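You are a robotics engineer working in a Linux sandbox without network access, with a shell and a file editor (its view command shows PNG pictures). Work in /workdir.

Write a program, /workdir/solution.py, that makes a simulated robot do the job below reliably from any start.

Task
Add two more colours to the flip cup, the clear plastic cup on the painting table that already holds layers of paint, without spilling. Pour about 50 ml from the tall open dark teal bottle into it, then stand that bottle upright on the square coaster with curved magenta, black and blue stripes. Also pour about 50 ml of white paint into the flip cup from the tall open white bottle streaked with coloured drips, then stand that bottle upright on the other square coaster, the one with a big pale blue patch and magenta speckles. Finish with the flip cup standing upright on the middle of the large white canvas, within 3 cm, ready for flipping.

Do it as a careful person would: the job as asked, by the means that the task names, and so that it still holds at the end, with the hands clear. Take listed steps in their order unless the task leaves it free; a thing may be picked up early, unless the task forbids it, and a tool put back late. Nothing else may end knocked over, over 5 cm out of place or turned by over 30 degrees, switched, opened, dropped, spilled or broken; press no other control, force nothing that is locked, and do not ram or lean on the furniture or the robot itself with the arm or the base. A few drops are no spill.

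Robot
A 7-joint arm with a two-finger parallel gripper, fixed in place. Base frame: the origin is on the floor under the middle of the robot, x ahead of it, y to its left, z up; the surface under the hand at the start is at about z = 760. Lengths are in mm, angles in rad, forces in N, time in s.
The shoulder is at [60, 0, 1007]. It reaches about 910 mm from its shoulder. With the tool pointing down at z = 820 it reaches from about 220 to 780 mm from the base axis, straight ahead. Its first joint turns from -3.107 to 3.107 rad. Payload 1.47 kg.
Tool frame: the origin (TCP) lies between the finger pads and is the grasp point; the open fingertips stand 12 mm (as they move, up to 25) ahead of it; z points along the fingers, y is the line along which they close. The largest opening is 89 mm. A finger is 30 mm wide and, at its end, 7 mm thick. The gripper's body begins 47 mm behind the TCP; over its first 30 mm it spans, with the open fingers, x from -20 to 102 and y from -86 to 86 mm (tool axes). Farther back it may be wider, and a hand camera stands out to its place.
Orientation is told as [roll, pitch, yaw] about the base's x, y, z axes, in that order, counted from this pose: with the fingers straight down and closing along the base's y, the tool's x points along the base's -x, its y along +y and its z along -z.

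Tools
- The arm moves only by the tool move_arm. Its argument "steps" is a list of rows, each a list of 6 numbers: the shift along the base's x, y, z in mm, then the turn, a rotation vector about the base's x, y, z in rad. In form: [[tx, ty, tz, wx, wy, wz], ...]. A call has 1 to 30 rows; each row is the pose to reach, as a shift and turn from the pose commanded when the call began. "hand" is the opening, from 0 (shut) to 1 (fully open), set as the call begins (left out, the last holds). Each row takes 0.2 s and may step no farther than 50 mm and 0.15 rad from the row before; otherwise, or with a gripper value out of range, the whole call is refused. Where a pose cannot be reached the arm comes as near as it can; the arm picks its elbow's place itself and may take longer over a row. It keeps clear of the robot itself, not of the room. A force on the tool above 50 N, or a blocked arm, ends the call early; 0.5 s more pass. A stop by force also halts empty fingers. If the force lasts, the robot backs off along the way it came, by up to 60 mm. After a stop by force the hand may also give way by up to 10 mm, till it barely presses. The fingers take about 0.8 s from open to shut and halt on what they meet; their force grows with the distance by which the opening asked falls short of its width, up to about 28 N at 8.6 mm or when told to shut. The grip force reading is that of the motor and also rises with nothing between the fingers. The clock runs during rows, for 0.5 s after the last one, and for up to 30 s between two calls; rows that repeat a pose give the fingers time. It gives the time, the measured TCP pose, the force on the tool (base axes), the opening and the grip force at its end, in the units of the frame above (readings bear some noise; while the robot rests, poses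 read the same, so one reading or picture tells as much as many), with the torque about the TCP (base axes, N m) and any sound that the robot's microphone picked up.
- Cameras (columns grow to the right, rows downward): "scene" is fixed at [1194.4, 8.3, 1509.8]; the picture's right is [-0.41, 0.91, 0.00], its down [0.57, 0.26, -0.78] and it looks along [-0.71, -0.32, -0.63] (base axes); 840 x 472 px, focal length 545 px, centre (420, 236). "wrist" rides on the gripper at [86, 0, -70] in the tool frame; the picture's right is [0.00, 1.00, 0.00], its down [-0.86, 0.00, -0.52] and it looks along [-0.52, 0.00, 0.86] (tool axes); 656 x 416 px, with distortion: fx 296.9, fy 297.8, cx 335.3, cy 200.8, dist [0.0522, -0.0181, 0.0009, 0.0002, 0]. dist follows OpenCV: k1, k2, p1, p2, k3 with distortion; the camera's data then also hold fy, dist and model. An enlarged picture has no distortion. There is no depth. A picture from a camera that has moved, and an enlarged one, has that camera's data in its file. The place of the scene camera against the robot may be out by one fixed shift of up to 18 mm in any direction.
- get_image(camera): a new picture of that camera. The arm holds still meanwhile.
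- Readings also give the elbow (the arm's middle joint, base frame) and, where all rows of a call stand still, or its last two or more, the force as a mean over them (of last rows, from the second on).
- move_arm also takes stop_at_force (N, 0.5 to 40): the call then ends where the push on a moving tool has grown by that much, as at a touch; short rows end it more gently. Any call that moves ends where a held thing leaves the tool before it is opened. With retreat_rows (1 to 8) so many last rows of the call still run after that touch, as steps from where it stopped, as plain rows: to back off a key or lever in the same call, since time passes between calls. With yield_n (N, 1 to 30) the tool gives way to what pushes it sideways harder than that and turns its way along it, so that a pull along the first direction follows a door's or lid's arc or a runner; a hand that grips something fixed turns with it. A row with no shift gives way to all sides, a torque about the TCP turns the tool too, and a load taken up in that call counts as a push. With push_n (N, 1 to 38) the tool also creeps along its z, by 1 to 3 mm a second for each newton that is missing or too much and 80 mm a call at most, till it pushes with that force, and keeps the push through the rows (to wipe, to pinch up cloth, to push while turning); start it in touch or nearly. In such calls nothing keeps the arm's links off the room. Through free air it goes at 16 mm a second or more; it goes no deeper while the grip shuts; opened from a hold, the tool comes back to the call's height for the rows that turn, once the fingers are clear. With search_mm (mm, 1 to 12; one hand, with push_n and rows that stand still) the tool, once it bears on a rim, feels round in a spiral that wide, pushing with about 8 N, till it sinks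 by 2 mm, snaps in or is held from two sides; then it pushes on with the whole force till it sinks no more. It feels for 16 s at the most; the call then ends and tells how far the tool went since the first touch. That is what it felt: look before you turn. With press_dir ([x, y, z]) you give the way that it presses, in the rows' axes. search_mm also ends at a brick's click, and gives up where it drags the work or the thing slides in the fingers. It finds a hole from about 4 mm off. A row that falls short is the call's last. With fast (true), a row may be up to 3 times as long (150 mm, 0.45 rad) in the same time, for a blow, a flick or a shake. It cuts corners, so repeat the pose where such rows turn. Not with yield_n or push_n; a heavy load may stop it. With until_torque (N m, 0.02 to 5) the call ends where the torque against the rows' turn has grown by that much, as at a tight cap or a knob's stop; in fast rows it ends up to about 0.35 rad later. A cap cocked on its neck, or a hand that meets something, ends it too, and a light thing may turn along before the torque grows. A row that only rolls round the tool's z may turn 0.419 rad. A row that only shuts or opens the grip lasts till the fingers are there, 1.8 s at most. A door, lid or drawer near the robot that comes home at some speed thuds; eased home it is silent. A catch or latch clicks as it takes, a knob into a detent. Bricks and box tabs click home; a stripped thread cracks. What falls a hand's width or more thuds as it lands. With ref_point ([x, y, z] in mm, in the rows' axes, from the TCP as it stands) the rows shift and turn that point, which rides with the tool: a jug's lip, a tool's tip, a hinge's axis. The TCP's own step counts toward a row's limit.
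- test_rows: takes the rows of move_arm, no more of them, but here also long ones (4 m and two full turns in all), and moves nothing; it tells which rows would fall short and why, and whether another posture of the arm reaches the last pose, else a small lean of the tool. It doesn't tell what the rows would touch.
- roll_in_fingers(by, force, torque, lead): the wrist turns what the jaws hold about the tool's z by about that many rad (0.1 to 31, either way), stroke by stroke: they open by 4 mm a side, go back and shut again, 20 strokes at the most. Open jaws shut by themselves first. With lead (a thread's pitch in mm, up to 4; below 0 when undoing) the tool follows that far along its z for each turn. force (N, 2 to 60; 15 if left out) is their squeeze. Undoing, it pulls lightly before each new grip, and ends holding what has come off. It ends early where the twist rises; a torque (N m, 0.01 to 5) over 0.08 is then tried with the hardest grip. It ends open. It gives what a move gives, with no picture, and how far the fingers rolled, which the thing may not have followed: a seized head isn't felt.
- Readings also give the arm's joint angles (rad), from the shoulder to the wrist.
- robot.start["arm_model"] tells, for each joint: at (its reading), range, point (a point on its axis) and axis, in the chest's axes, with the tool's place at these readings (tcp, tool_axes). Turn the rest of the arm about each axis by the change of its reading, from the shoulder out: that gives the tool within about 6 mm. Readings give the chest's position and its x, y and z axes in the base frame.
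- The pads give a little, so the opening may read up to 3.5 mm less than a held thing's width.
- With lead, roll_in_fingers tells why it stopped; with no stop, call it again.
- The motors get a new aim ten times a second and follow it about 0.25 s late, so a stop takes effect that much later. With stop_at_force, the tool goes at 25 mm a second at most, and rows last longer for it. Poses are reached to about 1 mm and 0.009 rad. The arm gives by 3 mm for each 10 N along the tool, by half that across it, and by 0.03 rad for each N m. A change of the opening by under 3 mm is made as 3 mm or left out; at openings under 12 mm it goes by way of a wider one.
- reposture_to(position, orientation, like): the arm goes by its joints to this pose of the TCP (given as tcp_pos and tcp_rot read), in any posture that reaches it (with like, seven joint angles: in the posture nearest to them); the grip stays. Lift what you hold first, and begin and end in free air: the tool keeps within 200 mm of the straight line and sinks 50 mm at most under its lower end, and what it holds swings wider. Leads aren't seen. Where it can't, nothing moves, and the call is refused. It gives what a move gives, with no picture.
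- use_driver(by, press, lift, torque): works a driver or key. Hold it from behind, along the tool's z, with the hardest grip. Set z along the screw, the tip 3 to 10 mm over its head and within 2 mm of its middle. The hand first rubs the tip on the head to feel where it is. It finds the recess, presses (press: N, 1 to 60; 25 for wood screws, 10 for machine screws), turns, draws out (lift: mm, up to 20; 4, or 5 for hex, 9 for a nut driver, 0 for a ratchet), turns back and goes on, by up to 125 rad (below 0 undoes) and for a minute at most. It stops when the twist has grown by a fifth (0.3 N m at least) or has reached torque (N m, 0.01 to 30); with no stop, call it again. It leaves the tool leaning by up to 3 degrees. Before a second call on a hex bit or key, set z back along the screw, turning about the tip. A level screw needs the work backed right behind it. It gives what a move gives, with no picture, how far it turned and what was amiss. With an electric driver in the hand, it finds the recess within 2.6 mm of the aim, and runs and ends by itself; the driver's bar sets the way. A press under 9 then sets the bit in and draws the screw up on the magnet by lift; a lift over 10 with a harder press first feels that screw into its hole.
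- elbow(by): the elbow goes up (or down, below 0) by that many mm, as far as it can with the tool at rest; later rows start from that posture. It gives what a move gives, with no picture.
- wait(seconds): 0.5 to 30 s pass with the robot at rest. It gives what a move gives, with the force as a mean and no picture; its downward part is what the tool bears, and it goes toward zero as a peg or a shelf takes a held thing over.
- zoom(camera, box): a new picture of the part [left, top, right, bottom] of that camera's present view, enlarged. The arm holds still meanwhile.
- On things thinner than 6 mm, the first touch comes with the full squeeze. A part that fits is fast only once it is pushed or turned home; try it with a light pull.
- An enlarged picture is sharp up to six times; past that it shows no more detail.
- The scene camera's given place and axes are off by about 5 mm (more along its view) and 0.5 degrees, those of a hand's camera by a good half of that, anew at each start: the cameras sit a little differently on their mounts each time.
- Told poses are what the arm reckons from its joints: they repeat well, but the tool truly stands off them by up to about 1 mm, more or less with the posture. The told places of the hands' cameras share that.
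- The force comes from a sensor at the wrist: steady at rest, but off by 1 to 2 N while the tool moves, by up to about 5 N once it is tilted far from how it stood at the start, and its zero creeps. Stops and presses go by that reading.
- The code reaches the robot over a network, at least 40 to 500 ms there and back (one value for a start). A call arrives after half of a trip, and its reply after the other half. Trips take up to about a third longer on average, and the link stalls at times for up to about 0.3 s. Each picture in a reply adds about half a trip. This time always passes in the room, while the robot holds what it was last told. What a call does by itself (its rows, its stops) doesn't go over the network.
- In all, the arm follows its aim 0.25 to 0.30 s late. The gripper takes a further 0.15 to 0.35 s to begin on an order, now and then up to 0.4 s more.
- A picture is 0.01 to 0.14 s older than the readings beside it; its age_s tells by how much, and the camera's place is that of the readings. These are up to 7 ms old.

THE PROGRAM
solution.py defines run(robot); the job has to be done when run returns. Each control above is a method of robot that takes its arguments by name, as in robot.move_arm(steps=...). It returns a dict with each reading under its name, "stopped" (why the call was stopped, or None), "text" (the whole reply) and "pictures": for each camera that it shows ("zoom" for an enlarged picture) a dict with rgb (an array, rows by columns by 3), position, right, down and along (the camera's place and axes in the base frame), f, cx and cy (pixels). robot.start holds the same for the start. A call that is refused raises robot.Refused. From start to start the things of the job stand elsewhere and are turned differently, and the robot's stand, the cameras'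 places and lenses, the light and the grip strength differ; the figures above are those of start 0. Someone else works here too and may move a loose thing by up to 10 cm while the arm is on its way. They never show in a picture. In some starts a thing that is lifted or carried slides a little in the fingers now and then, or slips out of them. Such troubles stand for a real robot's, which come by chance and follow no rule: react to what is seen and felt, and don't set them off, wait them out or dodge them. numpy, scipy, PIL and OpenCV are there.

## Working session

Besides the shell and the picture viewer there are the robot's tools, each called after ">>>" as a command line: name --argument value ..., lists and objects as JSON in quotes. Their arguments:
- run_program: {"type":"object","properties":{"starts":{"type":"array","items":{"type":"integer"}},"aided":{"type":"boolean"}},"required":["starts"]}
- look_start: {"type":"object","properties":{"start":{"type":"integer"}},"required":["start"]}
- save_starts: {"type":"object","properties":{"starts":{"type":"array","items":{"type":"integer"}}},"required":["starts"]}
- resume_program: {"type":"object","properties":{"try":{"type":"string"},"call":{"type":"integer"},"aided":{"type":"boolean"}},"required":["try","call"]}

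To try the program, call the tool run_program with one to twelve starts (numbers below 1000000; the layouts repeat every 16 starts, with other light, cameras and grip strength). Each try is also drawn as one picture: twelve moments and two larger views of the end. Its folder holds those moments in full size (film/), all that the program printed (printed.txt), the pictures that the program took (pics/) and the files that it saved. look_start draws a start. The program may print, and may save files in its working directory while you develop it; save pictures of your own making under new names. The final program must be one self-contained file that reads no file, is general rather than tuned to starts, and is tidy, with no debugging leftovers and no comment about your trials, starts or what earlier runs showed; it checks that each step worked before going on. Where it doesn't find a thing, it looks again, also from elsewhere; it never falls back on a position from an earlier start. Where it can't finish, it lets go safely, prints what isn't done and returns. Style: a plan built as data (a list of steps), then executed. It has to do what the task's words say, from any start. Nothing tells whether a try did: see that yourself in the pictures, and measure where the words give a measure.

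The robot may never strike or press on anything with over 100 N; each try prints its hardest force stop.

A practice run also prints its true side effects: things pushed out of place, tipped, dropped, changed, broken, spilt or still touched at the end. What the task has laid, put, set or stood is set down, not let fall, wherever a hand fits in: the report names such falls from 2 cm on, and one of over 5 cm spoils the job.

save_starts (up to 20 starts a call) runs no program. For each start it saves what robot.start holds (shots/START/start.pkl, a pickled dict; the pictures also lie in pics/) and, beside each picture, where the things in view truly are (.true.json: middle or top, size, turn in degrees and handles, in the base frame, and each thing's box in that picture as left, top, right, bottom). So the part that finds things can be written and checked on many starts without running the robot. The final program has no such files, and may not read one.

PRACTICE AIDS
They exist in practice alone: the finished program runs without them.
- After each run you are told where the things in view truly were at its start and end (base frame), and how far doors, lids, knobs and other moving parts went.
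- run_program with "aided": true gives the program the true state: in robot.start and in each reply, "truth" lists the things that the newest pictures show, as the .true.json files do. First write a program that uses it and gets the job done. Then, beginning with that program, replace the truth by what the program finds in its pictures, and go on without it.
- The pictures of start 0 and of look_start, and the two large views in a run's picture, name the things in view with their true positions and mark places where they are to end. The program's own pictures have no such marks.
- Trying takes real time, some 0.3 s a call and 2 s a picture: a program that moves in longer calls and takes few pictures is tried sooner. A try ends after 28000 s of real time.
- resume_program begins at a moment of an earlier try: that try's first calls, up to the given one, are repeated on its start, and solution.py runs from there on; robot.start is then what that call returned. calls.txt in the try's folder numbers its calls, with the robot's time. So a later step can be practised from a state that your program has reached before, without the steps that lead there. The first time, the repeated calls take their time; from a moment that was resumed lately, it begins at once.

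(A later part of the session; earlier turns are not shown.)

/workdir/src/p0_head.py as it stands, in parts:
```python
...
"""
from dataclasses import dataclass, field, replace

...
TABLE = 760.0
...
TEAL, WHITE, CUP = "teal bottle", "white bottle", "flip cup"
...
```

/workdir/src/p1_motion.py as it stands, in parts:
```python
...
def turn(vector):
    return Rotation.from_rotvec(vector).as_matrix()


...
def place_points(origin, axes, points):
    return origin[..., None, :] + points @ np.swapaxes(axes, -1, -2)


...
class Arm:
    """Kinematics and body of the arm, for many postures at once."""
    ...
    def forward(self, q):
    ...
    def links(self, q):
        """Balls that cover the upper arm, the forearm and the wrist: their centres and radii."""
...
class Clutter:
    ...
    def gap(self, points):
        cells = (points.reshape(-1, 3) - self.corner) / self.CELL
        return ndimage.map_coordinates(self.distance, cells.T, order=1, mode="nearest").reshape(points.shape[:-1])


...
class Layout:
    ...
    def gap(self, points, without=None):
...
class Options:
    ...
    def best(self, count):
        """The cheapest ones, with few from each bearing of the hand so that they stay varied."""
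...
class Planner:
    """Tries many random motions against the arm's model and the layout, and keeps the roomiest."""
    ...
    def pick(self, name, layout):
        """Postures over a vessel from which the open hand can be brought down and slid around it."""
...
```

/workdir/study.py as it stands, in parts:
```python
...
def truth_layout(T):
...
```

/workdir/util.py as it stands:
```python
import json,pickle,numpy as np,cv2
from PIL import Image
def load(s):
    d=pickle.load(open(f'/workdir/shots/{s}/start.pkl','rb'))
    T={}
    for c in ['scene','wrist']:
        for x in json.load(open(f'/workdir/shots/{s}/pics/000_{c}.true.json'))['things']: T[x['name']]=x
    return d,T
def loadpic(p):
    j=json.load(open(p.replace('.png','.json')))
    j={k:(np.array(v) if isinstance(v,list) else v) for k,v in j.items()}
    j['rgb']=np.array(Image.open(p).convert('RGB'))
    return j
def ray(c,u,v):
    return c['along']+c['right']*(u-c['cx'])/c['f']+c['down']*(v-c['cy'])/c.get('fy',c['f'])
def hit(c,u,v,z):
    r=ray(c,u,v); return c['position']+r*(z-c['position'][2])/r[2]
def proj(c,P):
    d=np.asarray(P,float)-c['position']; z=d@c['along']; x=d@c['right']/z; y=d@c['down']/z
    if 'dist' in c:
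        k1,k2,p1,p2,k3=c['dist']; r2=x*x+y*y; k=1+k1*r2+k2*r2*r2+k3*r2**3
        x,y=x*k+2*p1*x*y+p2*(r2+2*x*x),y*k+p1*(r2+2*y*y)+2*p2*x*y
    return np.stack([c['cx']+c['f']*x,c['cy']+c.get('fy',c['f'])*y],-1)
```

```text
truly, at the end (base frame, mm): teal paint bottle middle [164.0, 283.0, 882.0], turned -76.0 degrees; flip cup middle [145.0, 621.0, 822.0], turned 161.0 degrees; magenta and black coaster middle [117.0, 463.0, 763.0], turned 157.0 degrees; white paint bottle middle [328.0, 341.0, 882.0], turned -163.0 degrees; pale blue and magenta coaster middle [311.0, 689.0, 763.0], turned -70.0 degrees; large canvas face top [650.0, 500.0, 839.0], turned 180.0 degrees; magenta paint bottle cap middle [50.0, 310.0, 925.0], turned 180.0 degrees; black paint bottle cap middle [-35.0, 305.0, 925.0], turned 180.0 degrees; purple coated stir stick middle [50.0, 700.0, 761.0], turned -94.0 degrees; clean stir stick middle [20.0, 704.0, 761.0], turned -91.0 degrees; kitchen scale middle [-55.0, 490.0, 769.0], turned 180.0 degrees; clean stir stick middle [-10.0, 708.0, 761.0], turned -88.0 degrees; magenta paint bottle middle [50.0, 310.0, 845.0], turned -180.0 degrees; black paint bottle middle [-35.0, 305.0, 845.0], turned -180.0 degrees; teal paint bottle cap middle [230.0, 396.0, 770.0], turned 180.0 degrees; white paint bottle cap middle [311.0, 425.0, 778.0], turned 135.0 degrees
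truly, parts that move: kitchen scale tare button slides from 0 (shut) to 2 (open) mm: -0 at the start, -0 to -0 on the way, -0 at the end; torch gas knob turns from 0 (shut) to 120 (open) degrees: 0 at the start, 0 to 0 on the way, 0 at the end; torch igniter slides from 0 (shut) to 6 (open) mm: -0 at the start, -0 to -0 on the way, -0 at the end; pouring medium pump slides from 0 (shut) to 13 (open) mm: -0 at the start, -0 to -0 on the way, -0 at the end
640 0.9348052242189627 [[ 0.93  0.03  0.    1.65 -0.    0.92  0.  ]] [ True] [ 0.57  0.03  0.37  1.65 -0.01  0.92  0.01] None
640 1.6329369250166945 [[ 1.63  0.03  0.    1.65 -0.    0.92  0.  ]] [ True] [ 1.35  0.03  0.29  1.65 -0.01  0.92  0.01] None
refused 230 -6 it found no way there; nothing moved
refused 230 19 it found no way there; nothing moved
230 0.7602722990195298 [[ 0.76 -1.51  0.    2.65  0.    1.13  0.  ]] [ True] [-0.16 -0.99  0.06  2.27 -2.43 -1.28  2.27] None
230 1.1966046120181122 [[ 1.2  -1.51  0.    2.65  0.    1.13  0.  ]] [ True] [ 0.2  -0.99  0.07  2.27 -2.39 -1.32  2.22] None
230 1.6329369250166945 [[ 1.63 -1.51  0.    2.65  0.    1.13  0.  ]] [ True] [ 0.75 -0.98  0.06  2.26 -2.46 -1.26  2.3 ] None
MOVED above 69.3 white paint bottle [331.0, 329.0, 882.0] [328.0, 341.0, 882.0] 0 tcp [67.9, 584.3, 1070.2]
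real 199

start 5: the program ran to its end; ended at 70 s after 55 calls; force stops 0; side effects: none; picture: runs/010_start5/film.png
truly, at the start (base frame, mm): teal paint bottle middle [184.0, 309.0, 882.0], turned 180.0 degrees; flip cup middle [78.0, 541.0, 822.0], turned -74.0 degrees; magenta and black coaster middle [61.0, 414.0, 763.0], turned -80.0 degrees; white paint bottle middle [282.0, 329.0, 882.0], turned 180.0 degrees; pale blue and magenta coaster middle [103.0, 816.0, 763.0], turned -79.0 degrees; large canvas face top [600.0, 500.0, 839.0], turned 180.0 degrees; magenta paint bottle cap middle [0.0, 310.0, 925.0], turned 180.0 degrees; plastic riser middle [368.0, 342.0, 791.0], turned 180.0 degrees; white paint bottle cap middle [261.0, 425.0, 778.0], turned 135.0 degrees; teal paint bottle cap middle [181.0, 396.0, 770.0], turned 180.0 degrees; black paint bottle cap middle [-85.0, 305.0, 925.0], turned 180.0 degrees; magenta paint bottle middle [0.0, 310.0, 845.0], turned 180.0 degrees
truly, at the end (base frame, mm): teal paint bottle middle [184.0, 309.0, 882.0], turned 180.0 degrees; flip cup middle [78.0, 541.0, 822.0], turned -74.0 degrees; magenta and black coaster middle [61.0, 414.0, 763.0], turned -80.0 degrees; white paint bottle middle [283.0, 325.0, 882.0], turned -176.0 degrees; pale blue and magenta coaster middle [103.0, 816.0, 763.0], turned -79.0 degrees; large canvas face top [600.0, 500.0, 839.0], turned 180.0 degrees; magenta paint bottle cap middle [0.0, 310.0, 925.0], turned 180.0 degrees; grey paint bottle cap middle [396.0, 771.0, 978.0], turned 180.0 degrees; white paint bottle cap middle [261.0, 425.0, 778.0], turned 135.0 degrees; teal paint bottle cap middle [181.0, 396.0, 770.0], turned 180.0 degrees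; magenta paint bottle middle [0.0, 310.0, 845.0], turned 180.0 degrees; plastic riser middle [395.0, 661.0, 791.0], turned 180.0 degrees; black paint bottle cap middle [-85.0, 305.0, 925.0], turned 180.0 degrees; purple coated stir stick middle [0.0, 700.0, 761.0], turned -94.0 degrees; grey paint bottle middle [396.0, 771.0, 861.0], turned 180.0 degrees; clean stir stick middle [-30.0, 704.0, 761.0], turned -91.0 degrees
truly, parts that move: kitchen scale tare button slides from 0 (shut) to 2 (open) mm: -0 at the start, -0 to -0 on the way, -0 at the end; torch gas knob turns from 0 (shut) to 120 (open) degrees: 0 at the start, 0 to 0 on the way, 0 at the end; pouring medium pump slides from 0 (shut) to 13 (open) mm: -0 at the start, -0 to -0 on the way, -0 at the end; torch igniter slides from 0 (shut) to 6 (open) mm: -0 at the start, -0 to -0 on the way, -0 at the end
640 0.06275928100879924 [[ 0.06  0.03 -0.    1.65  0.    0.92 -0.  ]] [ True] [ 0.37  0.03 -0.31  1.66  0.01  0.92 -0.  ] None
640 1.109956832205397 [[ 1.11  0.03 -0.    1.65  0.    0.92 -0.  ]] [ True] [ 0.85  0.03  0.26  1.65 -0.01  0.93  0.  ] None
640 1.459022682604263 [[ 1.46  0.03 -0.    1.65  0.    0.92 -0.  ]] [ True] [ 1.01  0.04  0.46  1.65 -0.02  0.93  0.01] None
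refused 420 114 it found no way there; nothing moved
230 0.06275928100879924 [[ 0.06 -1.51 -0.    2.65 -0.    1.13 -0.  ]] [ True] [ 1.06 -1.   -0.07  2.27  2.39 -1.32 -2.21] None
230 0.4990915940073816 [[ 0.5  -1.51 -0.    2.65 -0.    1.13 -0.  ]] [ True] [-0.46 -0.99  0.06  2.27 -2.41 -1.31  2.24] None
230 0.935423907005964 [[ 0.94 -1.51 -0.    2.65 -0.    1.13 -0.  ]] [ True] [-0.03 -0.99  0.07  2.27 -2.41 -1.3   2.24] None
230 1.3717562200045463 [[ 1.37 -1.51 -0.    2.65 -0.    1.13 -0.  ]] [ True] [ 0.34 -1.    0.07  2.28 -2.37 -1.34  2.19] None
230 1.8080885330031289 [[ 1.81 -1.51 -0.    2.65 -0.    1.13 -0.  ]] [ True] [ 0.81 -0.99  0.07  2.27 -2.39 -1.32  2.22] None
MOVED above 58.0 white paint bottle [282.0, 329.0, 882.0] [283.0, 325.0, 882.0] 0 tcp [359.7, 312.5, 1069.7]
real 185

start 6: the program ran to its end; ended at 90 s after 61 calls; force stops 0; side effects: none; picture: runs/010_start6/film.png
truly, at the start (base frame, mm): teal paint bottle middle [96.0, 297.0, 882.0], turned -24.0 degrees; flip cup middle [214.0, 530.0, 822.0], turned 35.0 degrees; magenta and black coaster middle [60.0, 488.0, 763.0], turned -168.0 degrees; white paint bottle middle [282.0, 329.0, 882.0], turned 180.0 degrees; pale blue and magenta coaster middle [79.0, 694.0, 763.0], turned 72.0 degrees; large canvas face top [600.0, 500.0, 839.0], turned 180.0 degrees; magenta paint bottle cap middle [0.0, 310.0, 925.0], turned 180.0 degrees; black paint bottle cap middle [-85.0, 305.0, 925.0], turned 180.0 degrees; magenta paint bottle middle [0.0, 310.0, 845.0], turned 180.0 degrees; teal paint bottle cap middle [181.0, 396.0, 770.0], turned 180.0 degrees; white paint bottle cap middle [261.0, 425.0, 778.0], turned 135.0 degrees; plastic riser middle [368.0, 342.0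, 791.0], turned 180.0 degrees; black paint bottle middle [-85.0, 305.0, 845.0], turned 180.0 degrees; torch gas knob middle [-200.0, 291.0, 909.0], turned to 0.0 degrees (shut 0.0, open 120.0)
truly, at the end (base frame, mm): teal paint bottle middle [96.0, 297.0, 882.0], turned -24.0 degrees; flip cup middle [214.0, 530.0, 822.0], turned 35.0 degrees; magenta and black coaster middle [60.0, 488.0, 763.0], turned -168.0 degrees; white paint bottle middle [282.0, 329.0, 882.0], turned 180.0 degrees; pale blue and magenta coaster middle [79.0, 694.0, 763.0], turned 72.0 degrees; large canvas face top [600.0, 500.0, 839.0], turned 180.0 degrees; teal paint bottle cap middle [181.0, 396.0, 770.0], turned 180.0 degrees; white paint bottle cap middle [261.0, 425.0, 778.0], turned 135.0 degrees; magenta paint bottle middle [0.0, 310.0, 845.0], turned 180.0 degrees; grey paint bottle cap middle [396.0, 771.0, 978.0], turned 180.0 degrees; purple coated stir stick middle [0.0, 700.0, 761.0], turned -94.0 degrees; kitchen scale middle [-105.0, 490.0, 769.0], turned 180.0 degrees; black paint bottle middle [-85.0, 305.0, 845.0], turned 180.0 degrees; clean stir stick middle [-30.0, 704.0, 761.0], turned -91.0 degrees; clean stir stick middle [-60.0, 708.0, 761.0], turned -88.0 degrees; plastic riser middle [395.0, 661.0, 791.0], turned 180.0 degrees
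truly, parts that move: torch gas knob turns from 0 (shut) to 120 (open) degrees: 0 at the start, 0 to 0 on the way, 0 at the end; kitchen scale tare button slides from 0 (shut) to 2 (open) mm: -0 at the start, -0 to -0 on the way, -0 at the end; pouring medium pump slides from 0 (shut) to 13 (open) mm: -0 at the start, -0 to -0 on the way, -0 at the end; torch igniter slides from 0 (shut) to 6 (open) mm: -0 at the start, -0 to -0 on the way, -0 at the end
640 0.07002494697067796 [[ 0.07  0.03  0.    1.65 -0.    0.92 -0.  ]] [ True] [ 0.38  0.03 -0.32  1.65  0.01  0.92 -0.  ] None
640 1.1172224981672756 [[ 1.12  0.03  0.    1.65 -0.    0.92 -0.  ]] [ True] [ 0.86  0.03  0.26  1.66 -0.01  0.92  0.  ] None
640 1.4662883485661415 [[ 1.47  0.03  0.    1.65 -0.    0.92 -0.  ]] [ True] [ 1.02  0.03  0.45  1.65 -0.03  0.92  0.02] None
refused 420 114 it found no way there; nothing moved
230 0.07002494697067796 [[ 0.07 -1.51 -0.    2.65  0.    1.13 -0.  ]] [ True] [ 1.07 -0.99 -0.07  2.27  2.39 -1.33 -2.2 ] None
230 0.5063572599692603 [[ 0.51 -1.51 -0.    2.65  0.    1.13 -0.  ]] [ True] [-0.45 -0.99  0.06  2.27 -2.41 -1.3   2.24] None
230 0.9426895729678427 [[ 0.94 -1.51 -0.    2.65  0.    1.13 -0.  ]] [ True] [ 0.07 -0.98  0.06  2.25 -2.47 -1.26  2.32] None
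230 1.3790218859664252 [[ 1.38 -1.51 -0.    2.65  0.    1.13 -0.  ]] [ True] [ 0.33 -1.    0.07  2.28 -2.37 -1.35  2.18] None
230 1.8153541989650075 [[ 1.82 -1.51 -0.    2.65  0.    1.13 -0.  ]] [ True] [ 0.82 -0.99  0.07  2.27 -2.39 -1.32  2.22] None
real 126

start 7: the program ran to its end; ended at 100 s after 59 calls; force stops 0; side effects: white bottle tipped; spilled 286 ml or g; something was spilt; picture: runs/010_start7/film.png
truly, at the start (base frame, mm): teal paint bottle middle [91.0, 314.0, 882.0], turned -15.0 degrees; flip cup middle [291.0, 531.0, 822.0], turned 21.0 degrees; magenta and black coaster middle [80.0, 500.0, 763.0], turned 180.0 degrees; white paint bottle middle [282.0, 329.0, 882.0], turned 180.0 degrees; pale blue and magenta coaster middle [136.0, 667.0, 763.0], turned 35.0 degrees; large canvas face top [600.0, 500.0, 839.0], turned 180.0 degrees; black paint bottle cap middle [-85.0, 305.0, 925.0], turned 180.0 degrees; magenta paint bottle cap middle [0.0, 310.0, 925.0], turned 180.0 degrees; torch gas knob middle [-200.0, 291.0, 909.0], turned to 0.0 degrees (shut 0.0, open 120.0); pouring medium pump middle [-400.0, 361.0, 1004.0], slid to -0.0 (shut 0.0, open 13.0); torch igniter middle [-200.0, 265.0, 883.0], slid to -0.0 (shut 0.0, open 6.0); black paint bottle middle [-85.0, 305.0, 845.0], turned 180.0 degrees; mixing cup middle [-265.0, 455.0, 808.0], turned 180.0 degrees; butane torch middle [-200.0, 317.0, 831.0], turned 180.0 degrees; kitchen scale middle [-105.0, 490.0, 769.0], turned 180.0 degrees; magenta paint bottle middle [0.0, 310.0, 845.0], turned 180.0 degrees
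truly, at the end (base frame, mm): teal paint bottle middle [91.0, 314.0, 882.0], turned -15.0 degrees; flip cup middle [291.0, 531.0, 822.0], turned 21.0 degrees; magenta and black coaster middle [80.0, 500.0, 763.0], turned 180.0 degrees; pale blue and magenta coaster middle [136.0, 667.0, 763.0], turned 35.0 degrees; large canvas face top [600.0, 500.0, 839.0], turned 180.0 degrees; grey paint bottle cap middle [396.0, 771.0, 978.0], turned 180.0 degrees; white paint bottle cap middle [261.0, 425.0, 778.0], turned 135.0 degrees; teal paint bottle cap middle [181.0, 396.0, 770.0], turned 180.0 degrees; magenta paint bottle cap middle [0.0, 310.0, 925.0], turned 180.0 degrees; plastic riser middle [395.0, 661.0, 791.0], turned 180.0 degrees; grey paint bottle middle [396.0, 771.0, 861.0], turned 180.0 degrees; plastic riser middle [368.0, 342.0, 791.0], turned 180.0 degrees; magenta paint bottle middle [0.0, 310.0, 845.0], turned 180.0 degrees; black paint bottle cap middle [-85.0, 305.0, 925.0], turned 180.0 degrees; purple coated stir stick middle [0.0, 700.0, 761.0], turned -94.0 degrees; orange stained stir stick middle [406.0, 732.0, 761.0], turned -175.0 degrees
truly, parts that move: torch gas knob turns from 0 (shut) to 120 (open) degrees: 0 at the start, 0 to 0 on the way, 0 at the end; pouring medium pump slides from 0 (shut) to 13 (open) mm: -0 at the start, -0 to -0 on the way, -0 at the end; torch igniter slides from 0 (shut) to 6 (open) mm: -0 at the start, -0 to -0 on the way, -0 at the end; kitchen scale tare button slides from 0 (shut) to 2 (open) mm: -0 at the start, -0 to -0 on the way, -0 at the end; turntable platter turns from 0 (shut) to 360 (open) degrees: 0 at the start, 0 to 0 on the way, 0 at the end
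640 0.22481468624755296 [[ 0.22  0.03 -0.    1.65  0.    0.92 -0.  ]] [ True] [ 0.45  0.03 -0.23  1.65  0.02  0.92 -0.01] None
640 1.2720122374441507 [[ 1.27  0.03 -0.    1.65  0.    0.92 -0.  ]] [ True] [ 0.93  0.03  0.35  1.65 -0.02  0.92  0.02] None
640 1.9701439382418826 [[ 1.97  0.03 -0.    1.65  0.    0.92 -0.  ]] [ True] [ 1.63  0.03  0.35  1.65 -0.01  0.93  0.  ] None
refused 420 123 it found no way there; nothing moved
refused 230 13 it found no way there; nothing moved
230 0.6611469992461354 [[ 0.66 -1.51 -0.    2.65 -0.    1.13  0.  ]] [ True] [-0.23 -0.99  0.06  2.26 -2.45 -1.27  2.29] None
230 1.0974793122447177 [[ 1.1  -1.51 -0.    2.65 -0.    1.13  0.  ]] [ True] [ 0.14 -0.99  0.06  2.27 -2.41 -1.3   2.24] None
230 1.5338116252433 [[ 1.53 -1.51 -0.    2.65 -0.    1.13  0.  ]] [ True] [ 0.74 -0.98  0.04  2.25 -2.51 -1.22  2.37] None
refused 230 113 it found no way there; nothing moved
MOVED above 86.8 white paint bottle [282.0, 329.0, 882.0] [289.0, 173.0, 59.0] 106 tcp [206.3, 537.7, 1069.7]
real 366

start 8: the program ran to its end; ended at 71 s after 52 calls; force stops 0; side effects: none; picture: runs/010_start8/film.png
truly, at the start (base frame, mm): teal paint bottle middle [242.0, -144.0, 882.0], turned -139.0 degrees; flip cup middle [610.0, -107.0, 822.0], turned -97.0 degrees; magenta and black coaster middle [484.0, -217.0, 763.0], turned 12.0 degrees; white paint bottle middle [279.0, -281.0, 882.0], turned 90.0 degrees; pale blue and magenta coaster middle [856.0, -284.0, 763.0], turned -151.0 degrees; large canvas face top [450.0, -600.0, 839.0], turned 90.0 degrees; magenta paint bottle cap middle [260.0, 0.0, 925.0], turned 90.0 degrees; black paint bottle cap middle [255.0, 85.0, 925.0], turned 90.0 degrees; magenta paint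 bottle middle [260.0, 0.0, 845.0], turned 90.0 degrees; black paint bottle middle [255.0, 85.0, 845.0], turned 90.0 degrees; torch gas knob middle [241.0, 200.0, 909.0], turned to 0.0 degrees (shut 0.0, open 120.0)
truly, at the end (base frame, mm): teal paint bottle middle [242.0, -144.0, 882.0], turned -139.0 degrees; flip cup middle [610.0, -107.0, 822.0], turned -97.0 degrees; magenta and black coaster middle [484.0, -217.0, 763.0], turned 12.0 degrees; white paint bottle middle [279.0, -281.0, 882.0], turned 90.0 degrees; pale blue and magenta coaster middle [856.0, -284.0, 763.0], turned -151.0 degrees; large canvas face top [450.0, -600.0, 839.0], turned 90.0 degrees; purple coated stir stick middle [650.0, 0.0, 761.0], turned 176.0 degrees; clean stir stick middle [654.0, 30.0, 761.0], turned 179.0 degrees; kitchen scale middle [440.0, 105.0, 769.0], turned 90.0 degrees; grey paint bottle cap middle [722.0, -395.0, 978.0], turned 90.0 degrees; black paint bottle cap middle [255.0, 85.0, 925.0], turned 90.0 degrees; magenta paint bottle middle [260.0, 0.0, 845.0], turned 90.0 degrees; teal paint bottle cap middle [347.0, -180.0, 770.0], turned 90.0 degrees; black paint bottle middle [255.0, 85.0, 845.0], turned 90.0 degrees; grey paint bottle middle [722.0, -395.0, 861.0], turned 90.0 degrees; white paint bottle cap middle [376.0, -260.0, 778.0], turned 45.0 degrees
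truly, parts that move: torch gas knob turns from 0 (shut) to 120 (open) degrees: 0 at the start, 0 to 0 on the way, 0 at the end; torch igniter slides from 0 (shut) to 6 (open) mm: -0 at the start, -0 to -0 on the way, -0 at the end; kitchen scale tare button slides from 0 (shut) to 2 (open) mm: -0 at the start, -0 to -0 on the way, -0 at the end
640 -0.8669330169683902 [[-0.87  0.03  0.    1.65 -0.    0.92  0.  ]] [ True] [-1.19  0.03  0.33  1.65 -0.02  0.92  0.01] None
640 -0.5178671665695244 [[-0.52  0.03  0.    1.65 -0.    0.92  0.  ]] [ True] [-0.97  0.04  0.46  1.65 -0.03  0.93  0.02] None
refused 420 -80 it found no way there; nothing moved
230 -1.914130568164988 [[-1.91 -1.51  0.    2.65 -0.    1.13  0.  ]] [ True] [-2.58 -0.97  0.03  2.23 -2.6  -1.17  2.48] None
230 -1.4777982551664055 [[-1.48 -1.51  0.    2.65 -0.    1.13  0.  ]] [ True] [-2.33 -0.99  0.05  2.26 -2.47 -1.25  2.32] None
refused 230 -60 it found no way there; nothing moved
refused 230 -35 it found no way there; nothing moved
refused 230 -10 it found no way there; nothing moved
posture [-1.36 -0.05 -0.32  2.06  0.81  1.88 -2.29] [-1.65 -0.05 -0.04  2.05  0.82  1.89 -2.3 ]
real 95

start 9: the program ran to its end; ended at 80 s after 61 calls; force stops 0; side effects: none; picture: runs/010_start9/film.png
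truly, at the start (base frame, mm): teal paint bottle middle [126.0, 291.0, 882.0], turned 149.0 degrees; flip cup middle [239.0, 630.0, 822.0], turned -67.0 degrees; magenta and black coaster middle [70.0, 444.0, 763.0], turned 75.0 degrees; white paint bottle middle [253.0, 303.0, 882.0], turned 54.0 degrees; pale blue and magenta coaster middle [96.0, 680.0, 763.0], turned 51.0 degrees; large canvas face top [600.0, 500.0, 839.0], turned 180.0 degrees; black paint bottle cap middle [-85.0, 305.0, 925.0], turned 180.0 degrees; torch gas knob middle [-200.0, 291.0, 909.0], turned to 0.0 degrees (shut 0.0, open 120.0); magenta paint bottle cap middle [0.0, 310.0, 925.0], turned 180.0 degrees; torch igniter middle [-200.0, 265.0, 883.0], slid to -0.0 (shut 0.0, open 6.0); black paint bottle middle [-85.0, 305.0, 845.0], turned 180.0 degrees; butane torch middle [-200.0, 317.0, 831.0], turned 180.0 degrees; magenta paint bottle middle [0.0, 310.0, 845.0], turned 180.0 degrees; mixing cup middle [-265.0, 455.0, 808.0], turned 180.0 degrees; kitchen scale middle [-105.0, 490.0, 769.0], turned 180.0 degrees; kitchen scale tare button middle [-160.0, 576.0, 779.0], slid to -0.0 (shut 0.0, open 2.0)
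truly, at the end (base frame, mm): teal paint bottle middle [126.0, 291.0, 882.0], turned 149.0 degrees; flip cup middle [239.0, 630.0, 822.0], turned -67.0 degrees; magenta and black coaster middle [70.0, 444.0, 763.0], turned 75.0 degrees; white paint bottle middle [253.0, 303.0, 882.0], turned 54.0 degrees; pale blue and magenta coaster middle [96.0, 680.0, 763.0], turned 51.0 degrees; large canvas face top [600.0, 500.0, 839.0], turned 180.0 degrees; grey paint bottle cap middle [396.0, 771.0, 978.0], turned 180.0 degrees; white paint bottle cap middle [261.0, 425.0, 778.0], turned 135.0 degrees; magenta paint bottle cap middle [0.0, 310.0, 925.0], turned 180.0 degrees; teal paint bottle cap middle [181.0, 396.0, 770.0], turned 180.0 degrees; purple coated stir stick middle [0.0, 700.0, 761.0], turned -94.0 degrees; grey paint bottle middle [396.0, 771.0, 861.0], turned 180.0 degrees; plastic riser middle [395.0, 661.0, 791.0], turned 180.0 degrees; clean stir stick middle [-30.0, 704.0, 761.0], turned -91.0 degrees; clean stir stick middle [-60.0, 708.0, 761.0], turned -88.0 degrees; magenta paint bottle middle [0.0, 310.0, 845.0], turned 180.0 degrees
truly, parts that move: torch gas knob turns from 0 (shut) to 120 (open) degrees: 0 at the start, 0 to 0 on the way, 0 at the end; torch igniter slides from 0 (shut) to 6 (open) mm: -0 at the start, -0 to -0 on the way, -0 at the end; kitchen scale tare button slides from 0 (shut) to 2 (open) mm: -0 at the start, -0 to -0 on the way, -0 at the end; pouring medium pump slides from 0 (shut) to 13 (open) mm: -0 at the start, -0 to -0 on the way, -0 at the end
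640 -0.05434851194405366 [[-0.05  0.03 -0.    1.65 -0.    0.92  0.  ]] [ True] [ 0.23  0.04 -0.29  1.64  0.02  0.93 -0.02] None
640 0.9928490392525441 [[ 0.99  0.03 -0.    1.65 -0.    0.92  0.  ]] [ True] [ 0.72  0.03  0.28  1.65 -0.01  0.92  0.01] None
640 1.34191488965141 [[ 1.34  0.03 -0.    1.65 -0.    0.92  0.  ]] [ True] [ 0.89  0.03  0.46  1.65 -0.02  0.92  0.01] None
refused 230 -3 it found no way there; nothing moved
230 0.3819838010545287 [[ 0.38 -1.51 -0.    2.65 -0.    1.13  0.  ]] [ True] [-0.56 -0.99  0.06  2.26 -2.42 -1.29  2.26] None
230 0.8183161140531111 [[ 0.82 -1.51 -0.    2.65 -0.    1.13  0.  ]] [ True] [-0.12 -0.99  0.06  2.26 -2.42 -1.29  2.26] None
230 1.2546484270516935 [[ 1.25 -1.51 -0.    2.65 -0.    1.13  0.  ]] [ True] [ 0.24 -1.    0.07  2.28 -2.38 -1.33  2.2 ] None
230 1.6909807400502759 [[ 1.69 -1.51 -0.    2.65 -0.    1.13  0.  ]] [ True] [ 0.79 -0.99  0.06  2.26 -2.44 -1.28  2.28] None
real 119

start 10: the program ran to its end; ended at 96 s after 62 calls; force stops 0; side effects: none; picture: runs/010_start10/film.png
truly, at the start (base frame, mm): teal paint bottle middle [24.0, 405.0, 882.0], turned -104.0 degrees; flip cup middle [200.0, 530.0, 822.0], turned 180.0 degrees; magenta and black coaster middle [45.0, 530.0, 763.0], turned -98.0 degrees; white paint bottle middle [232.0, 329.0, 882.0], turned 180.0 degrees; pale blue and magenta coaster middle [61.0, 851.0, 763.0], turned 7.0 degrees; large canvas face top [550.0, 500.0, 839.0], turned 180.0 degrees; black paint bottle cap middle [-135.0, 305.0, 925.0], turned 180.0 degrees; magenta paint bottle cap middle [-50.0, 310.0, 925.0], turned 180.0 degrees; torch gas knob middle [-250.0, 291.0, 909.0], turned to 0.0 degrees (shut 0.0, open 120.0); torch igniter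 middle [-250.0, 265.0, 883.0], slid to -0.0 (shut 0.0, open 6.0); black paint bottle middle [-135.0, 305.0, 845.0], turned 180.0 degrees; magenta paint bottle middle [-50.0, 310.0, 845.0], turned 180.0 degrees; butane torch middle [-250.0, 317.0, 831.0], turned 180.0 degrees; kitchen scale middle [-155.0, 490.0, 769.0], turned 180.0 degrees; kitchen scale tare button middle [-210.0, 576.0, 779.0], slid to -0.0 (shut 0.0, open 2.0)
truly, at the end (base frame, mm): teal paint bottle middle [24.0, 405.0, 882.0], turned -104.0 degrees; flip cup middle [200.0, 530.0, 822.0], turned 180.0 degrees; magenta and black coaster middle [45.0, 530.0, 763.0], turned -98.0 degrees; white paint bottle middle [232.0, 329.0, 882.0], turned 180.0 degrees; pale blue and magenta coaster middle [61.0, 851.0, 763.0], turned 7.0 degrees; large canvas face top [550.0, 500.0, 839.0], turned 180.0 degrees; magenta paint bottle cap middle [-50.0, 310.0, 925.0], turned 180.0 degrees; white paint bottle cap middle [211.0, 425.0, 778.0], turned 135.0 degrees; grey paint bottle cap middle [346.0, 771.0, 978.0], turned 180.0 degrees; teal paint bottle cap middle [131.0, 396.0, 770.0], turned 180.0 degrees; magenta paint bottle middle [-50.0, 310.0, 845.0], turned 180.0 degrees; plastic riser middle [345.0, 661.0, 791.0], turned 180.0 degrees; black paint bottle cap middle [-135.0, 305.0, 925.0], turned 180.0 degrees; purple coated stir stick middle [-50.0, 700.0, 761.0], turned -94.0 degrees; grey paint bottle middle [346.0, 771.0, 861.0], turned 180.0 degrees; clean stir stick middle [-80.0, 704.0, 761.0], turned -91.0 degrees
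truly, parts that move: torch gas knob turns from 0 (shut) to 120 (open) degrees: 0 at the start, 0 to 0 on the way, 0 at the end; torch igniter slides from 0 (shut) to 6 (open) mm: -0 at the start, -0 to -0 on the way, -0 at the end; kitchen scale tare button slides from 0 (shut) to 2 (open) mm: -0 at the start, -0 to -0 on the way, -0 at the end; pouring medium pump slides from 0 (shut) to 13 (open) mm: -0 at the start, -0 to -0 on the way, -0 at the end
640 0.004936321500777274 [[ 0.    0.03  0.    1.65 -0.    0.92  0.  ]] [ True] [ 0.25  0.03 -0.25  1.65  0.02  0.92 -0.02] None
640 1.052133872697375 [[ 1.05  0.03  0.    1.65 -0.    0.92  0.  ]] [ True] [ 0.74  0.03  0.31  1.66 -0.02  0.92  0.01] None
640 1.4011997230962407 [[ 1.4   0.03  0.    1.65 -0.    0.92  0.  ]] [ True] [ 0.91  0.03  0.5   1.65 -0.03  0.92  0.02] None
230 0.004936321500777274 [[ 0.   -1.51  0.    2.65  0.    1.13  0.  ]] [ True] [ 0.91 -0.99 -0.06  2.26  2.44 -1.28 -2.28] None
230 0.44126863449935966 [[ 0.44 -1.51  0.    2.65  0.    1.13  0.  ]] [ True] [-0.5  -0.99  0.06  2.26 -2.42 -1.29  2.25] None
230 0.877600947497942 [[ 0.88 -1.51  0.    2.65  0.    1.13  0.  ]] [ True] [-0.07 -0.99  0.06  2.27 -2.41 -1.3   2.25] None
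230 1.3139332604965244 [[ 1.31 -1.51  0.    2.65  0.    1.13  0.  ]] [ True] [ 0.29 -1.    0.07  2.27 -2.38 -1.34  2.2 ] None
230 1.7502655734951067 [[ 1.75 -1.51  0.    2.65  0.    1.13  0.  ]] [ True] [ 0.8  -0.99  0.06  2.27 -2.42 -1.3   2.25] None
real 138

start 12: the program ran to its end; ended at 68 s after 54 calls; force stops 0; side effects: none; picture: runs/010_start12/film.png
truly, at the start (base frame, mm): teal paint bottle middle [173.0, 297.0, 882.0], turned -159.0 degrees; flip cup middle [199.0, 528.0, 822.0], turned 89.0 degrees; magenta and black coaster middle [54.0, 440.0, 763.0], turned -87.0 degrees; white paint bottle middle [282.0, 329.0, 882.0], turned 180.0 degrees; pale blue and magenta coaster middle [130.0, 699.0, 763.0], turned 120.0 degrees; large canvas face top [600.0, 500.0, 839.0], turned 180.0 degrees; plastic riser middle [368.0, 342.0, 791.0], turned 180.0 degrees; magenta paint bottle cap middle [0.0, 310.0, 925.0], turned 180.0 degrees; white paint bottle cap middle [261.0, 425.0, 778.0], turned 135.0 degrees; teal paint bottle cap middle [181.0, 396.0, 770.0], turned 180.0 degrees
truly, at the end (base frame, mm): teal paint bottle middle [179.0, 300.0, 882.0], turned -166.0 degrees; flip cup middle [199.0, 528.0, 822.0], turned 89.0 degrees; magenta and black coaster middle [54.0, 440.0, 763.0], turned -87.0 degrees; white paint bottle middle [285.0, 323.0, 882.0], turned 180.0 degrees; pale blue and magenta coaster middle [130.0, 699.0, 763.0], turned 120.0 degrees; large canvas face top [600.0, 500.0, 839.0], turned 180.0 degrees; black paint bottle cap middle [-85.0, 305.0, 925.0], turned 180.0 degrees; teal paint bottle cap middle [181.0, 396.0, 770.0], turned 180.0 degrees; magenta paint bottle middle [0.0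, 310.0, 845.0], turned 180.0 degrees; white paint bottle cap middle [261.0, 425.0, 778.0], turned 135.0 degrees; kitchen scale middle [-105.0, 490.0, 769.0], turned 180.0 degrees; purple coated stir stick middle [0.0, 700.0, 761.0], turned -94.0 degrees; black paint bottle middle [-85.0, 305.0, 845.0], turned 180.0 degrees; grey paint bottle cap middle [396.0, 771.0, 978.0], turned 180.0 degrees; plastic riser middle [368.0, 342.0, 791.0], turned 180.0 degrees; plastic riser middle [395.0, 661.0, 791.0], turned 180.0 degrees
truly, parts that move: kitchen scale tare button slides from 0 (shut) to 2 (open) mm: -0 at the start, -0 to -0 on the way, -0 at the end; torch gas knob turns from 0 (shut) to 120 (open) degrees: 0 at the start, 0 to 0 on the way, 0 at the end; pouring medium pump slides from 0 (shut) to 13 (open) mm: -0 at the start, -0 to -0 on the way, -0 at the end; torch igniter slides from 0 (shut) to 6 (open) mm: -0 at the start, -0 to -0 on the way, -0 at the end
640 -0.14982571695050761 [[-0.15  0.03  0.    1.65 -0.    0.92 -0.  ]] [ True] [ 0.28  0.04 -0.45  1.64  0.02  0.93 -0.02] None
640 0.19924013344835834 [[ 0.2   0.03  0.    1.65 -0.    0.92 -0.  ]] [ True] [ 0.44  0.03 -0.25  1.64  0.01  0.93 -0.01] None
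640 1.246437684644956 [[ 1.25  0.03  0.    1.65 -0.    0.92 -0.  ]] [ True] [ 0.92  0.03  0.33  1.65 -0.01  0.92  0.  ] None
refused 230 -9 it found no way there; nothing moved
refused 230 16 it found no way there; nothing moved
230 0.7228389090466572 [[ 0.72 -1.51 -0.    2.65 -0.    1.13 -0.  ]] [ True] [-0.19 -0.99  0.05  2.26 -2.44 -1.28  2.27] None
230 1.1591712220452395 [[ 1.16 -1.51 -0.    2.65 -0.    1.13 -0.  ]] [ True] [ 0.18 -0.99  0.07  2.27 -2.4  -1.31  2.23] None
230 1.595503535043822 [[ 1.6  -1.51 -0.    2.65 -0.    1.13 -0.  ]] [ True] [ 0.75 -0.98  0.05  2.25 -2.47 -1.25  2.33] None
MOVED above 52.0 white paint bottle [282.0, 329.0, 882.0] [283.0, 325.0, 882.0] 0 tcp [354.4, 295.1, 1070.2]
MOVED above 58.5 teal paint bottle [173.0, 297.0, 882.0] [179.0, 300.0, 882.0] 0 tcp [113.9, 520.6, 1070.2]
real 186

start 13: the program ran to its end; ended at 75 s after 61 calls; force stops 0; side effects: none; picture: runs/010_start13/film.png
truly, at the start (base frame, mm): teal paint bottle middle [134.0, 296.0, 882.0], turned -23.0 degrees; flip cup middle [256.0, 638.0, 822.0], turned -60.0 degrees; magenta and black coaster middle [117.0, 557.0, 763.0], turned 15.0 degrees; white paint bottle middle [282.0, 329.0, 882.0], turned 180.0 degrees; pale blue and magenta coaster middle [94.0, 726.0, 763.0], turned -138.0 degrees; large canvas face top [600.0, 500.0, 839.0], turned 180.0 degrees; plastic riser middle [368.0, 342.0, 791.0], turned 180.0 degrees
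truly, at the end (base frame, mm): teal paint bottle middle [134.0, 296.0, 882.0], turned -23.0 degrees; flip cup middle [256.0, 638.0, 822.0], turned -60.0 degrees; magenta and black coaster middle [117.0, 557.0, 763.0], turned 15.0 degrees; white paint bottle middle [282.0, 329.0, 882.0], turned -180.0 degrees; pale blue and magenta coaster middle [94.0, 726.0, 763.0], turned -138.0 degrees; large canvas face top [600.0, 500.0, 839.0], turned 180.0 degrees; grey paint bottle cap middle [396.0, 771.0, 978.0], turned 180.0 degrees; white paint bottle cap middle [261.0, 425.0, 778.0], turned 135.0 degrees; grey paint bottle middle [396.0, 771.0, 861.0], turned 180.0 degrees; plastic riser middle [395.0, 661.0, 791.0], turned 180.0 degrees; teal paint bottle cap middle [181.0, 396.0, 770.0], turned 180.0 degrees; purple coated stir stick middle [0.0, 700.0, 761.0], turned -94.0 degrees; clean stir stick middle [-30.0, 704.0, 761.0], turned -91.0 degrees; clean stir stick middle [-60.0, 708.0, 761.0], turned -88.0 degrees; orange stained stir stick middle [406.0, 732.0, 761.0], turned -175.0 degrees; magenta paint bottle middle [0.0, 310.0, 845.0], turned 180.0 degrees
truly, parts that move: kitchen scale tare button slides from 0 (shut) to 2 (open) mm: -0 at the start, -0 to -0 on the way, -0 at the end; torch gas knob turns from 0 (shut) to 120 (open) degrees: 0 at the start, 0 to 0 on the way, 0 at the end; torch igniter slides from 0 (shut) to 6 (open) mm: -0 at the start, -0 to -0 on the way, -0 at the end; pouring medium pump slides from 0 (shut) to 13 (open) mm: -0 at the start, -0 to -0 on the way, -0 at the end
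640 -0.03581885594308354 [[-0.04  0.03  0.    1.65  0.    0.92 -0.  ]] [ True] [ 0.23  0.03 -0.27  1.65  0.02  0.92 -0.01] None
640 1.0113786952535142 [[ 1.01  0.03  0.    1.65  0.    0.92 -0.  ]] [ True] [ 0.73  0.03  0.29  1.65 -0.02  0.92  0.01] None
640 1.36044454565238 [[ 1.36  0.03  0.    1.65  0.    0.92 -0.  ]] [ True] [ 0.89  0.03  0.47  1.65 -0.02  0.92  0.02] None
refused 230 -2 it found no way there; nothing moved
230 0.40051345705549884 [[ 0.4  -1.51  0.    2.65  0.    1.13  0.  ]] [ True] [-0.54 -0.99  0.06  2.27 -2.42 -1.29  2.25] None
230 0.8368457700540812 [[ 0.84 -1.51  0.    2.65  0.    1.13  0.  ]] [ True] [-0.1  -0.99  0.06  2.27 -2.42 -1.29  2.25] None
230 1.2731780830526636 [[ 1.27 -1.51  0.    2.65  0.    1.13  0.  ]] [ True] [ 0.26 -1.    0.07  2.28 -2.38 -1.33  2.2 ] None
230 1.7095103960512459 [[ 1.71 -1.51  0.    2.65  0.    1.13  0.  ]] [ True] [ 0.78 -0.99  0.06  2.26 -2.43 -1.29  2.27] None
real 108
```

```bash
cd /workdir; cat > chk.py <<'E'
exec(open('study.py').read().split("if __name__")[0])
np.set_printoptions(precision=2,suppress=True,linewidth=200)
for s in (0,2,3,4,5,6,7,9,10,12,13):
    d,T=load(s); L=truth_layout(T); arm=Arm(d); pl=Planner(arm); qs=[]
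    for name in (TEAL,WHITE,CUP):
        o=pl.pick(name,L).best(1); qs.append(o.chosen['posture'][0])
    out=f'{s}'
    for a,b in zip(qs,qs[1:]):
        q=a+(b-a)*np.linspace(0,1,60)[:,None]; tcp,ax,_,_=arm.forward(q); h=place_points(tcp,ax,Arm.HAND[:,:3]); c,r=arm.links(q)
        out+=f' | hand {(L.gap(h)-Arm.HAND[:,3]).min():.0f} arm {(L.gap(c)-r).min():.0f} zmin {tcp[:,2].min():.0f} dq {np.abs(b-a).max():.1f}'
    print(out)
E
python3 chk.py
```

```text
0 | hand -8 arm 91 zmin 1005 dq 4.8 | hand 2 arm 131 zmin 982 dq 4.3
2 | hand -25 arm 122 zmin 1011 dq 4.7 | hand -5 arm 125 zmin 973 dq 4.3
3 | hand 46 arm 158 zmin 1070 dq 0.8 | hand -20 arm 106 zmin 985 dq 4.4
4 | hand 15 arm 89 zmin 1036 dq 1.3 | hand -39 arm 51 zmin 937 dq 4.2
5 | hand -25 arm 122 zmin 1011 dq 4.7 | hand 62 arm 103 zmin 1070 dq 1.2
6 | hand 26 arm 111 zmin 1047 dq 1.0 | hand -29 arm 57 zmin 959 dq 4.4
7 | hand 34 arm 125 zmin 1055 dq 0.9 | hand -24 arm 71 zmin 963 dq 4.3
9 | hand 18 arm 73 zmin 1041 dq 1.3 | hand -31 arm 89 zmin 949 dq 4.2
10 | hand 48 arm 168 zmin 1070 dq 1.0 | hand -2 arm 113 zmin 991 dq 4.4
12 | hand -20 arm 101 zmin 1020 dq 4.9 | hand -35 arm 69 zmin 961 dq 4.5
13 | hand 22 arm 86 zmin 1043 dq 1.3 | hand -46 arm 83 zmin 947 dq 4.2
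```

```bash
cd /workdir; cat > src/p2_camera.py <<'E'

# ---------------------------------------------------------------- cameras

@dataclass
class View:
    """A picture with its camera: axes holds the picture's right, down and along as columns."""
    rgb: np.ndarray
    position: np.ndarray
    axes: np.ndarray
    focal: np.ndarray
    centre: np.ndarray
    dist: np.ndarray

    @classmethod
    def of(cls, picture):
        axes = Rotation.from_matrix(np.column_stack([picture[k] for k in ("right", "down", "along")])).as_matrix()
        return cls(np.asarray(picture["rgb"], np.float32), np.array(picture["position"], float), axes,
                   np.array([picture["f"], picture.get("fy", picture["f"])]),
                   np.array([picture["cx"], picture["cy"]]) - 0.5, np.array(picture.get("dist", np.zeros(5))))

    def corrected(self, error):
        """The view with its mount's error, a shift and a turn in the camera's own axes, taken out."""
        return replace(self, position=self.position + self.axes @ error[:3], axes=self.axes @ turn(error[3:] / 500))

    def project(self, points):
        local = (points - self.position) @ self.axes
        depth = np.maximum(local[..., 2], 1e-3)
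        x, y = np.clip(local[..., 0] / depth, -1.6, 1.6), np.clip(local[..., 1] / depth, -1.6, 1.6)
        k1, k2, p1, p2, k3 = self.dist
        r2 = x * x + y * y
        k = 1 + r2 * (k1 + r2 * (k2 + r2 * k3))
        return np.stack([x * k + 2 * p1 * x * y + p2 * (r2 + 2 * x * x),
                         y * k + 2 * p2 * x * y + p1 * (r2 + 2 * y * y)], -1) * self.focal + self.centre

    def sample(self, image, points):
        """What an image in this view's pixels shows at the points; zero outside it."""
        pixels = self.project(points).astype(np.float32)
        rows = pixels.reshape(-1, pixels.shape[-2], 2)
        values = np.concatenate([cv2.remap(image, rows[i:i + 30000], None, cv2.INTER_LINEAR)
                                 for i in range(0, len(rows), 30000)])
        return values.reshape(points.shape[:-1] + image.shape[2:])

    def hit(self, local_rays, height):
        rays = local_rays @ self.axes.T
        return self.position + rays * (height - self.position[2]) / rays[..., 2:]


@dataclass
class Sheet:
    """A level grid of points, on which pictures are laid out as if seen from straight above."""
    corner: np.ndarray
    shape: tuple
    cell: float

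    @classmethod
    def around(cls, middle, half, cell):
        count = 2 * int(half / cell) + 1
        return cls(np.array(middle[:2]) - cell * (count // 2), (count, count), cell)

    def at(self, cells, height):
        xy = self.corner + self.cell * np.asarray(cells)
        return np.concatenate([xy, np.full(xy.shape[:-1] + (1,), height)], -1)

    def points(self, height):
        return self.at(np.moveaxis(np.indices(self.shape), 0, -1), height)


def blur(image, sigma):
    return cv2.GaussianBlur(image, (0, 0), sigma)


def grow(mask, cells):
    """The mask widened by so many cells, or narrowed if they are negative."""
    disc = cv2.getStructuringElement(cv2.MORPH_ELLIPSE, (2 * abs(cells) + 1,) * 2)
    return (cv2.dilate if cells > 0 else cv2.erode)(mask.astype(np.uint8), disc) > 0


def texture(view, open_to, sheet, height):
    """The fine pattern that a view shows on a plane, free of its lighting, and where it shows it."""
    points = sheet.points(height)
    seen = view.sample(open_to, points) > 0.99
    grey = view.sample(np.log(blur(view.rgb.mean(2), 0.7) + 12), points) * seen
    weight = seen.astype(np.float32)
    fine, coarse = (blur(grey, mm / sheet.cell) / (blur(weight, mm / sheet.cell) + 1e-4) for mm in (2.0, 8.0))
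    return (fine - coarse) * seen, seen


def table_matches(views, masks, sheet):
    """Spots on the table that two views both show, as a ray in each of the two cameras."""
    layers = [texture(view, mask, sheet, TABLE) for view, mask in zip(views, masks)]
    images = [np.clip(128 + 500 * pattern, 0, 255).astype(np.uint8) for pattern, _ in layers]
    inner = [grow(seen, -7) for _, seen in layers]
    matches = []
    for a, b in itertools.combinations(range(len(views)), 2):
        shared = inner[a] & inner[b]
        if shared.sum() * sheet.cell ** 2 < 200 ** 2:
            continue
        first = cv2.goodFeaturesToTrack(images[a], 150, 0.02, 9, mask=shared.astype(np.uint8))
        if first is None:
            continue
        second = cv2.calcOpticalFlowPyrLK(images[a], images[b], first, None, winSize=(15, 15), maxLevel=2)[0]
        patches = [np.array([cv2.getRectSubPix(images[k], (13, 13), p[0].tolist()).ravel() for p in spots], float)
                   for k, spots in ((a, first), (b, np.clip(second, 0, min(sheet.shape) - 1)))]
        x, y = (p - p.mean(1, keepdims=True) for p in patches)
        alike = (x * y).sum(1) > 0.88 * np.sqrt((x * x).sum(1) * (y * y).sum(1)) + 300
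        rays = [(sheet.at(spots[alike, 0, ::-1], TABLE) - views[k].position) @ views[k].axes
                for k, spots in ((a, first), (b, second))]
        if alike.sum() >= 8:
            matches.append((a, b, *rays))
    return matches


def mount_errors(views, masks, sheet):
    """The errors of the two cameras' mounts that make all views agree on the table; the scene view is the last."""
    matches = table_matches(views, masks, sheet)

    def misfit(errors):
        fixed = [view.corrected(errors[:6]) for view in views[:-1]] + [views[-1].corrected(errors[6:])]
        gaps = [(fixed[a].hit(one, TABLE) - fixed[b].hit(other, TABLE))[:, :2].ravel() for a, b, one, other in matches]
        return np.concatenate(gaps + [errors * np.repeat((0.5, 0.05), 6)])

    errors = np.zeros(12)
    for scale in (4.0, 1.0, 0.4):
        errors = optimize.least_squares(misfit, errors, loss="cauchy", f_scale=scale, max_nfev=15).x
    return errors[:6], errors[6:]
E
sed -i 's/^from dataclasses import/import itertools\nfrom dataclasses import/' src/p0_head.py
cat > data.py <<'E'
import json,glob,time,pickle,os
from util import loadpic
from PIL import Image
for f in ['p0_head','p1_motion','p2_camera','p2_vision']:
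    if os.path.exists(f'/workdir/src/{f}.py'): exec(compile(open(f'/workdir/src/{f}.py').read(),f,'exec'))
np.set_printoptions(precision=2,suppress=True,linewidth=200)
def loadrun(d):
    L=json.load(open(f'{d}/log.json')); fs=sorted(glob.glob(f'{d}/pics/*.png'))[2:]
    for l,f in zip(L,fs): l['file']=f
    return L
def V(l): return View.of(loadpic(l['file'] if isinstance(l,dict) else l))
def save(im,f='pics/a.png'): Image.fromarray(np.clip(im,0,255).astype(np.uint8)).save(f)
def grid(ims,cols):
    ims=list(ims); ims+=[ims[0]*0]*(-len(ims)%cols); return np.vstack([np.hstack(ims[i:i+cols]) for i in range(0,len(ims),cols)])
RUNS=[f'runs/010_start{s}' for s in (0,2,3,4,5,6,7,8,9,10,12,13)]+['runs/009_start1']
E
cat > t1.py <<'E'
exec(open('data.py').read())
ms=[]
for d in RUNS:
    L=loadrun(d); vs=[V(l) for l in L if l['tag']=='survey']; sc=V(f'{d}/pics/000_scene.png'); t0=time.time()
    g=np.array([v.rgb.mean(2) for v in vs]); hi=blur(np.percentile(g,90,axis=0).astype(np.float32),1.5); ms.append(cv2.resize(hi,(328,208)))
    fingers=hi<0.5*np.median(hi); op=(~grow(fingers,4)).astype(np.float32)
    mid=sc.hit(np.array([0,0,1.]),TABLE); sh=Sheet.around(mid,750,2.5)
    e,s=mount_errors(vs+[sc],[op]*len(vs)+[np.ones(sc.rgb.shape[:2],np.float32)],sh); t1=time.time()-t0
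    e1,_=mount_errors(vs[::2]+[sc],[op]*len(vs[::2])+[np.ones(sc.rgb.shape[:2],np.float32)],sh)
    print(d[-7:],len(vs),e,e1-e,s,round(t1,1),flush=True); pickle.dump((e,s,op),open(f'{d}/cal.pkl','wb'))
save(grid(ms,4))
E
python3 t1.py
```

```text
_start0 14 [-1.87  4.92 -1.88  0.69  1.55 -1.42] [-0.13  0.26  0.32  0.17 -0.27 -0.29] [  0.75  -1.92 -13.02   2.91  -0.39   2.3 ] 5.9
_start2 14 [-1.68  2.38 -2.84 -0.26  3.73  0.72] [-0.35  0.37 -0.07  0.16  0.21 -0.17] [-2.9  -9.8  -2.59 -0.54  2.49 -0.79] 7.7
_start3 15 [ 2.7   3.53  4.81  2.31  1.22 -1.64] [-0.06 -0.86 -0.37 -0.5   0.41  0.54] [ 7.96  2.36 -6.87 -3.   -1.54  2.97] 6.0
_start4 16 [-0.32 -3.85  0.45  2.75 -0.03 -1.54] [ 0.79  0.67  0.35  0.38 -0.36  0.32] [ -5.23  -6.24 -13.08   1.78  -0.75  -1.38] 6.2
_start5 17 [-1.35 -0.33  4.65 -2.22  1.16  0.22] [-0.26 -0.15 -0.09  0.2   0.06 -0.05] [ -6.87  -3.75 -12.81  -2.17   1.71   0.7 ] 7.1
_start6 17 [-2.55  1.27  0.54 -2.54 -0.35 -2.32] [ 2.09  0.64  0.43  0.68 -0.39  1.61] [ 5.57  0.24  0.17 -3.61  0.85 -0.88] 8.0
_start7 15 [ 0.25  0.42 -1.24 -2.22  1.33 -1.48] [ 0.3   0.68  0.34  0.38 -0.17  0.11] [ -2.91 -11.76  -7.71   0.38   2.05  -0.83] 6.0
_start8 14 [-1.35 -0.34 -2.85  3.75 -2.12 -0.36] [-1.96  2.48  0.32  1.65 -0.12 -2.24] [ 0.8  -9.24 -1.07 -0.09 -0.42 -1.56] 5.3
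_start9 17 [-1.81 -0.51  6.75  1.42  0.09 -0.27] [ 0.17 -0.06 -0.01  0.02  0.05  0.17] [ 3.81 -0.76 -6.24  2.   -0.59 -0.19] 7.0
start10 18 [-3.47  2.04 -0.14  2.7  -1.42  0.79] [ 0.51  0.08  0.39 -0.09 -0.53  0.06] [ 1.24 -8.8  -2.7  -2.81  2.1  -2.37] 9.3
start12 16 [ 0.15 -1.67  4.86 -2.33  0.79  3.74] [ 0.13 -0.76 -0.21 -0.26 -0.31 -0.5 ] [-14.45  -6.33  -3.26  -0.12   5.58   1.91] 7.1
start13 17 [-1.56  1.44 -5.46  0.06 -1.77 -1.38] [ 1.18 -1.35 -0.72 -0.29  0.37  1.42] [ 5.88 -6.79 -0.4  -1.64 -1.55  2.89] 7.9
_start1 11 [ 0.07 -1.97 -0.75  0.77  2.33  0.02] [-0.03 -0.25 -0.34 -0.   -0.12 -0.53] [ -2.8  -10.79   4.9    2.34  -3.17  -2.14] 3.8
```

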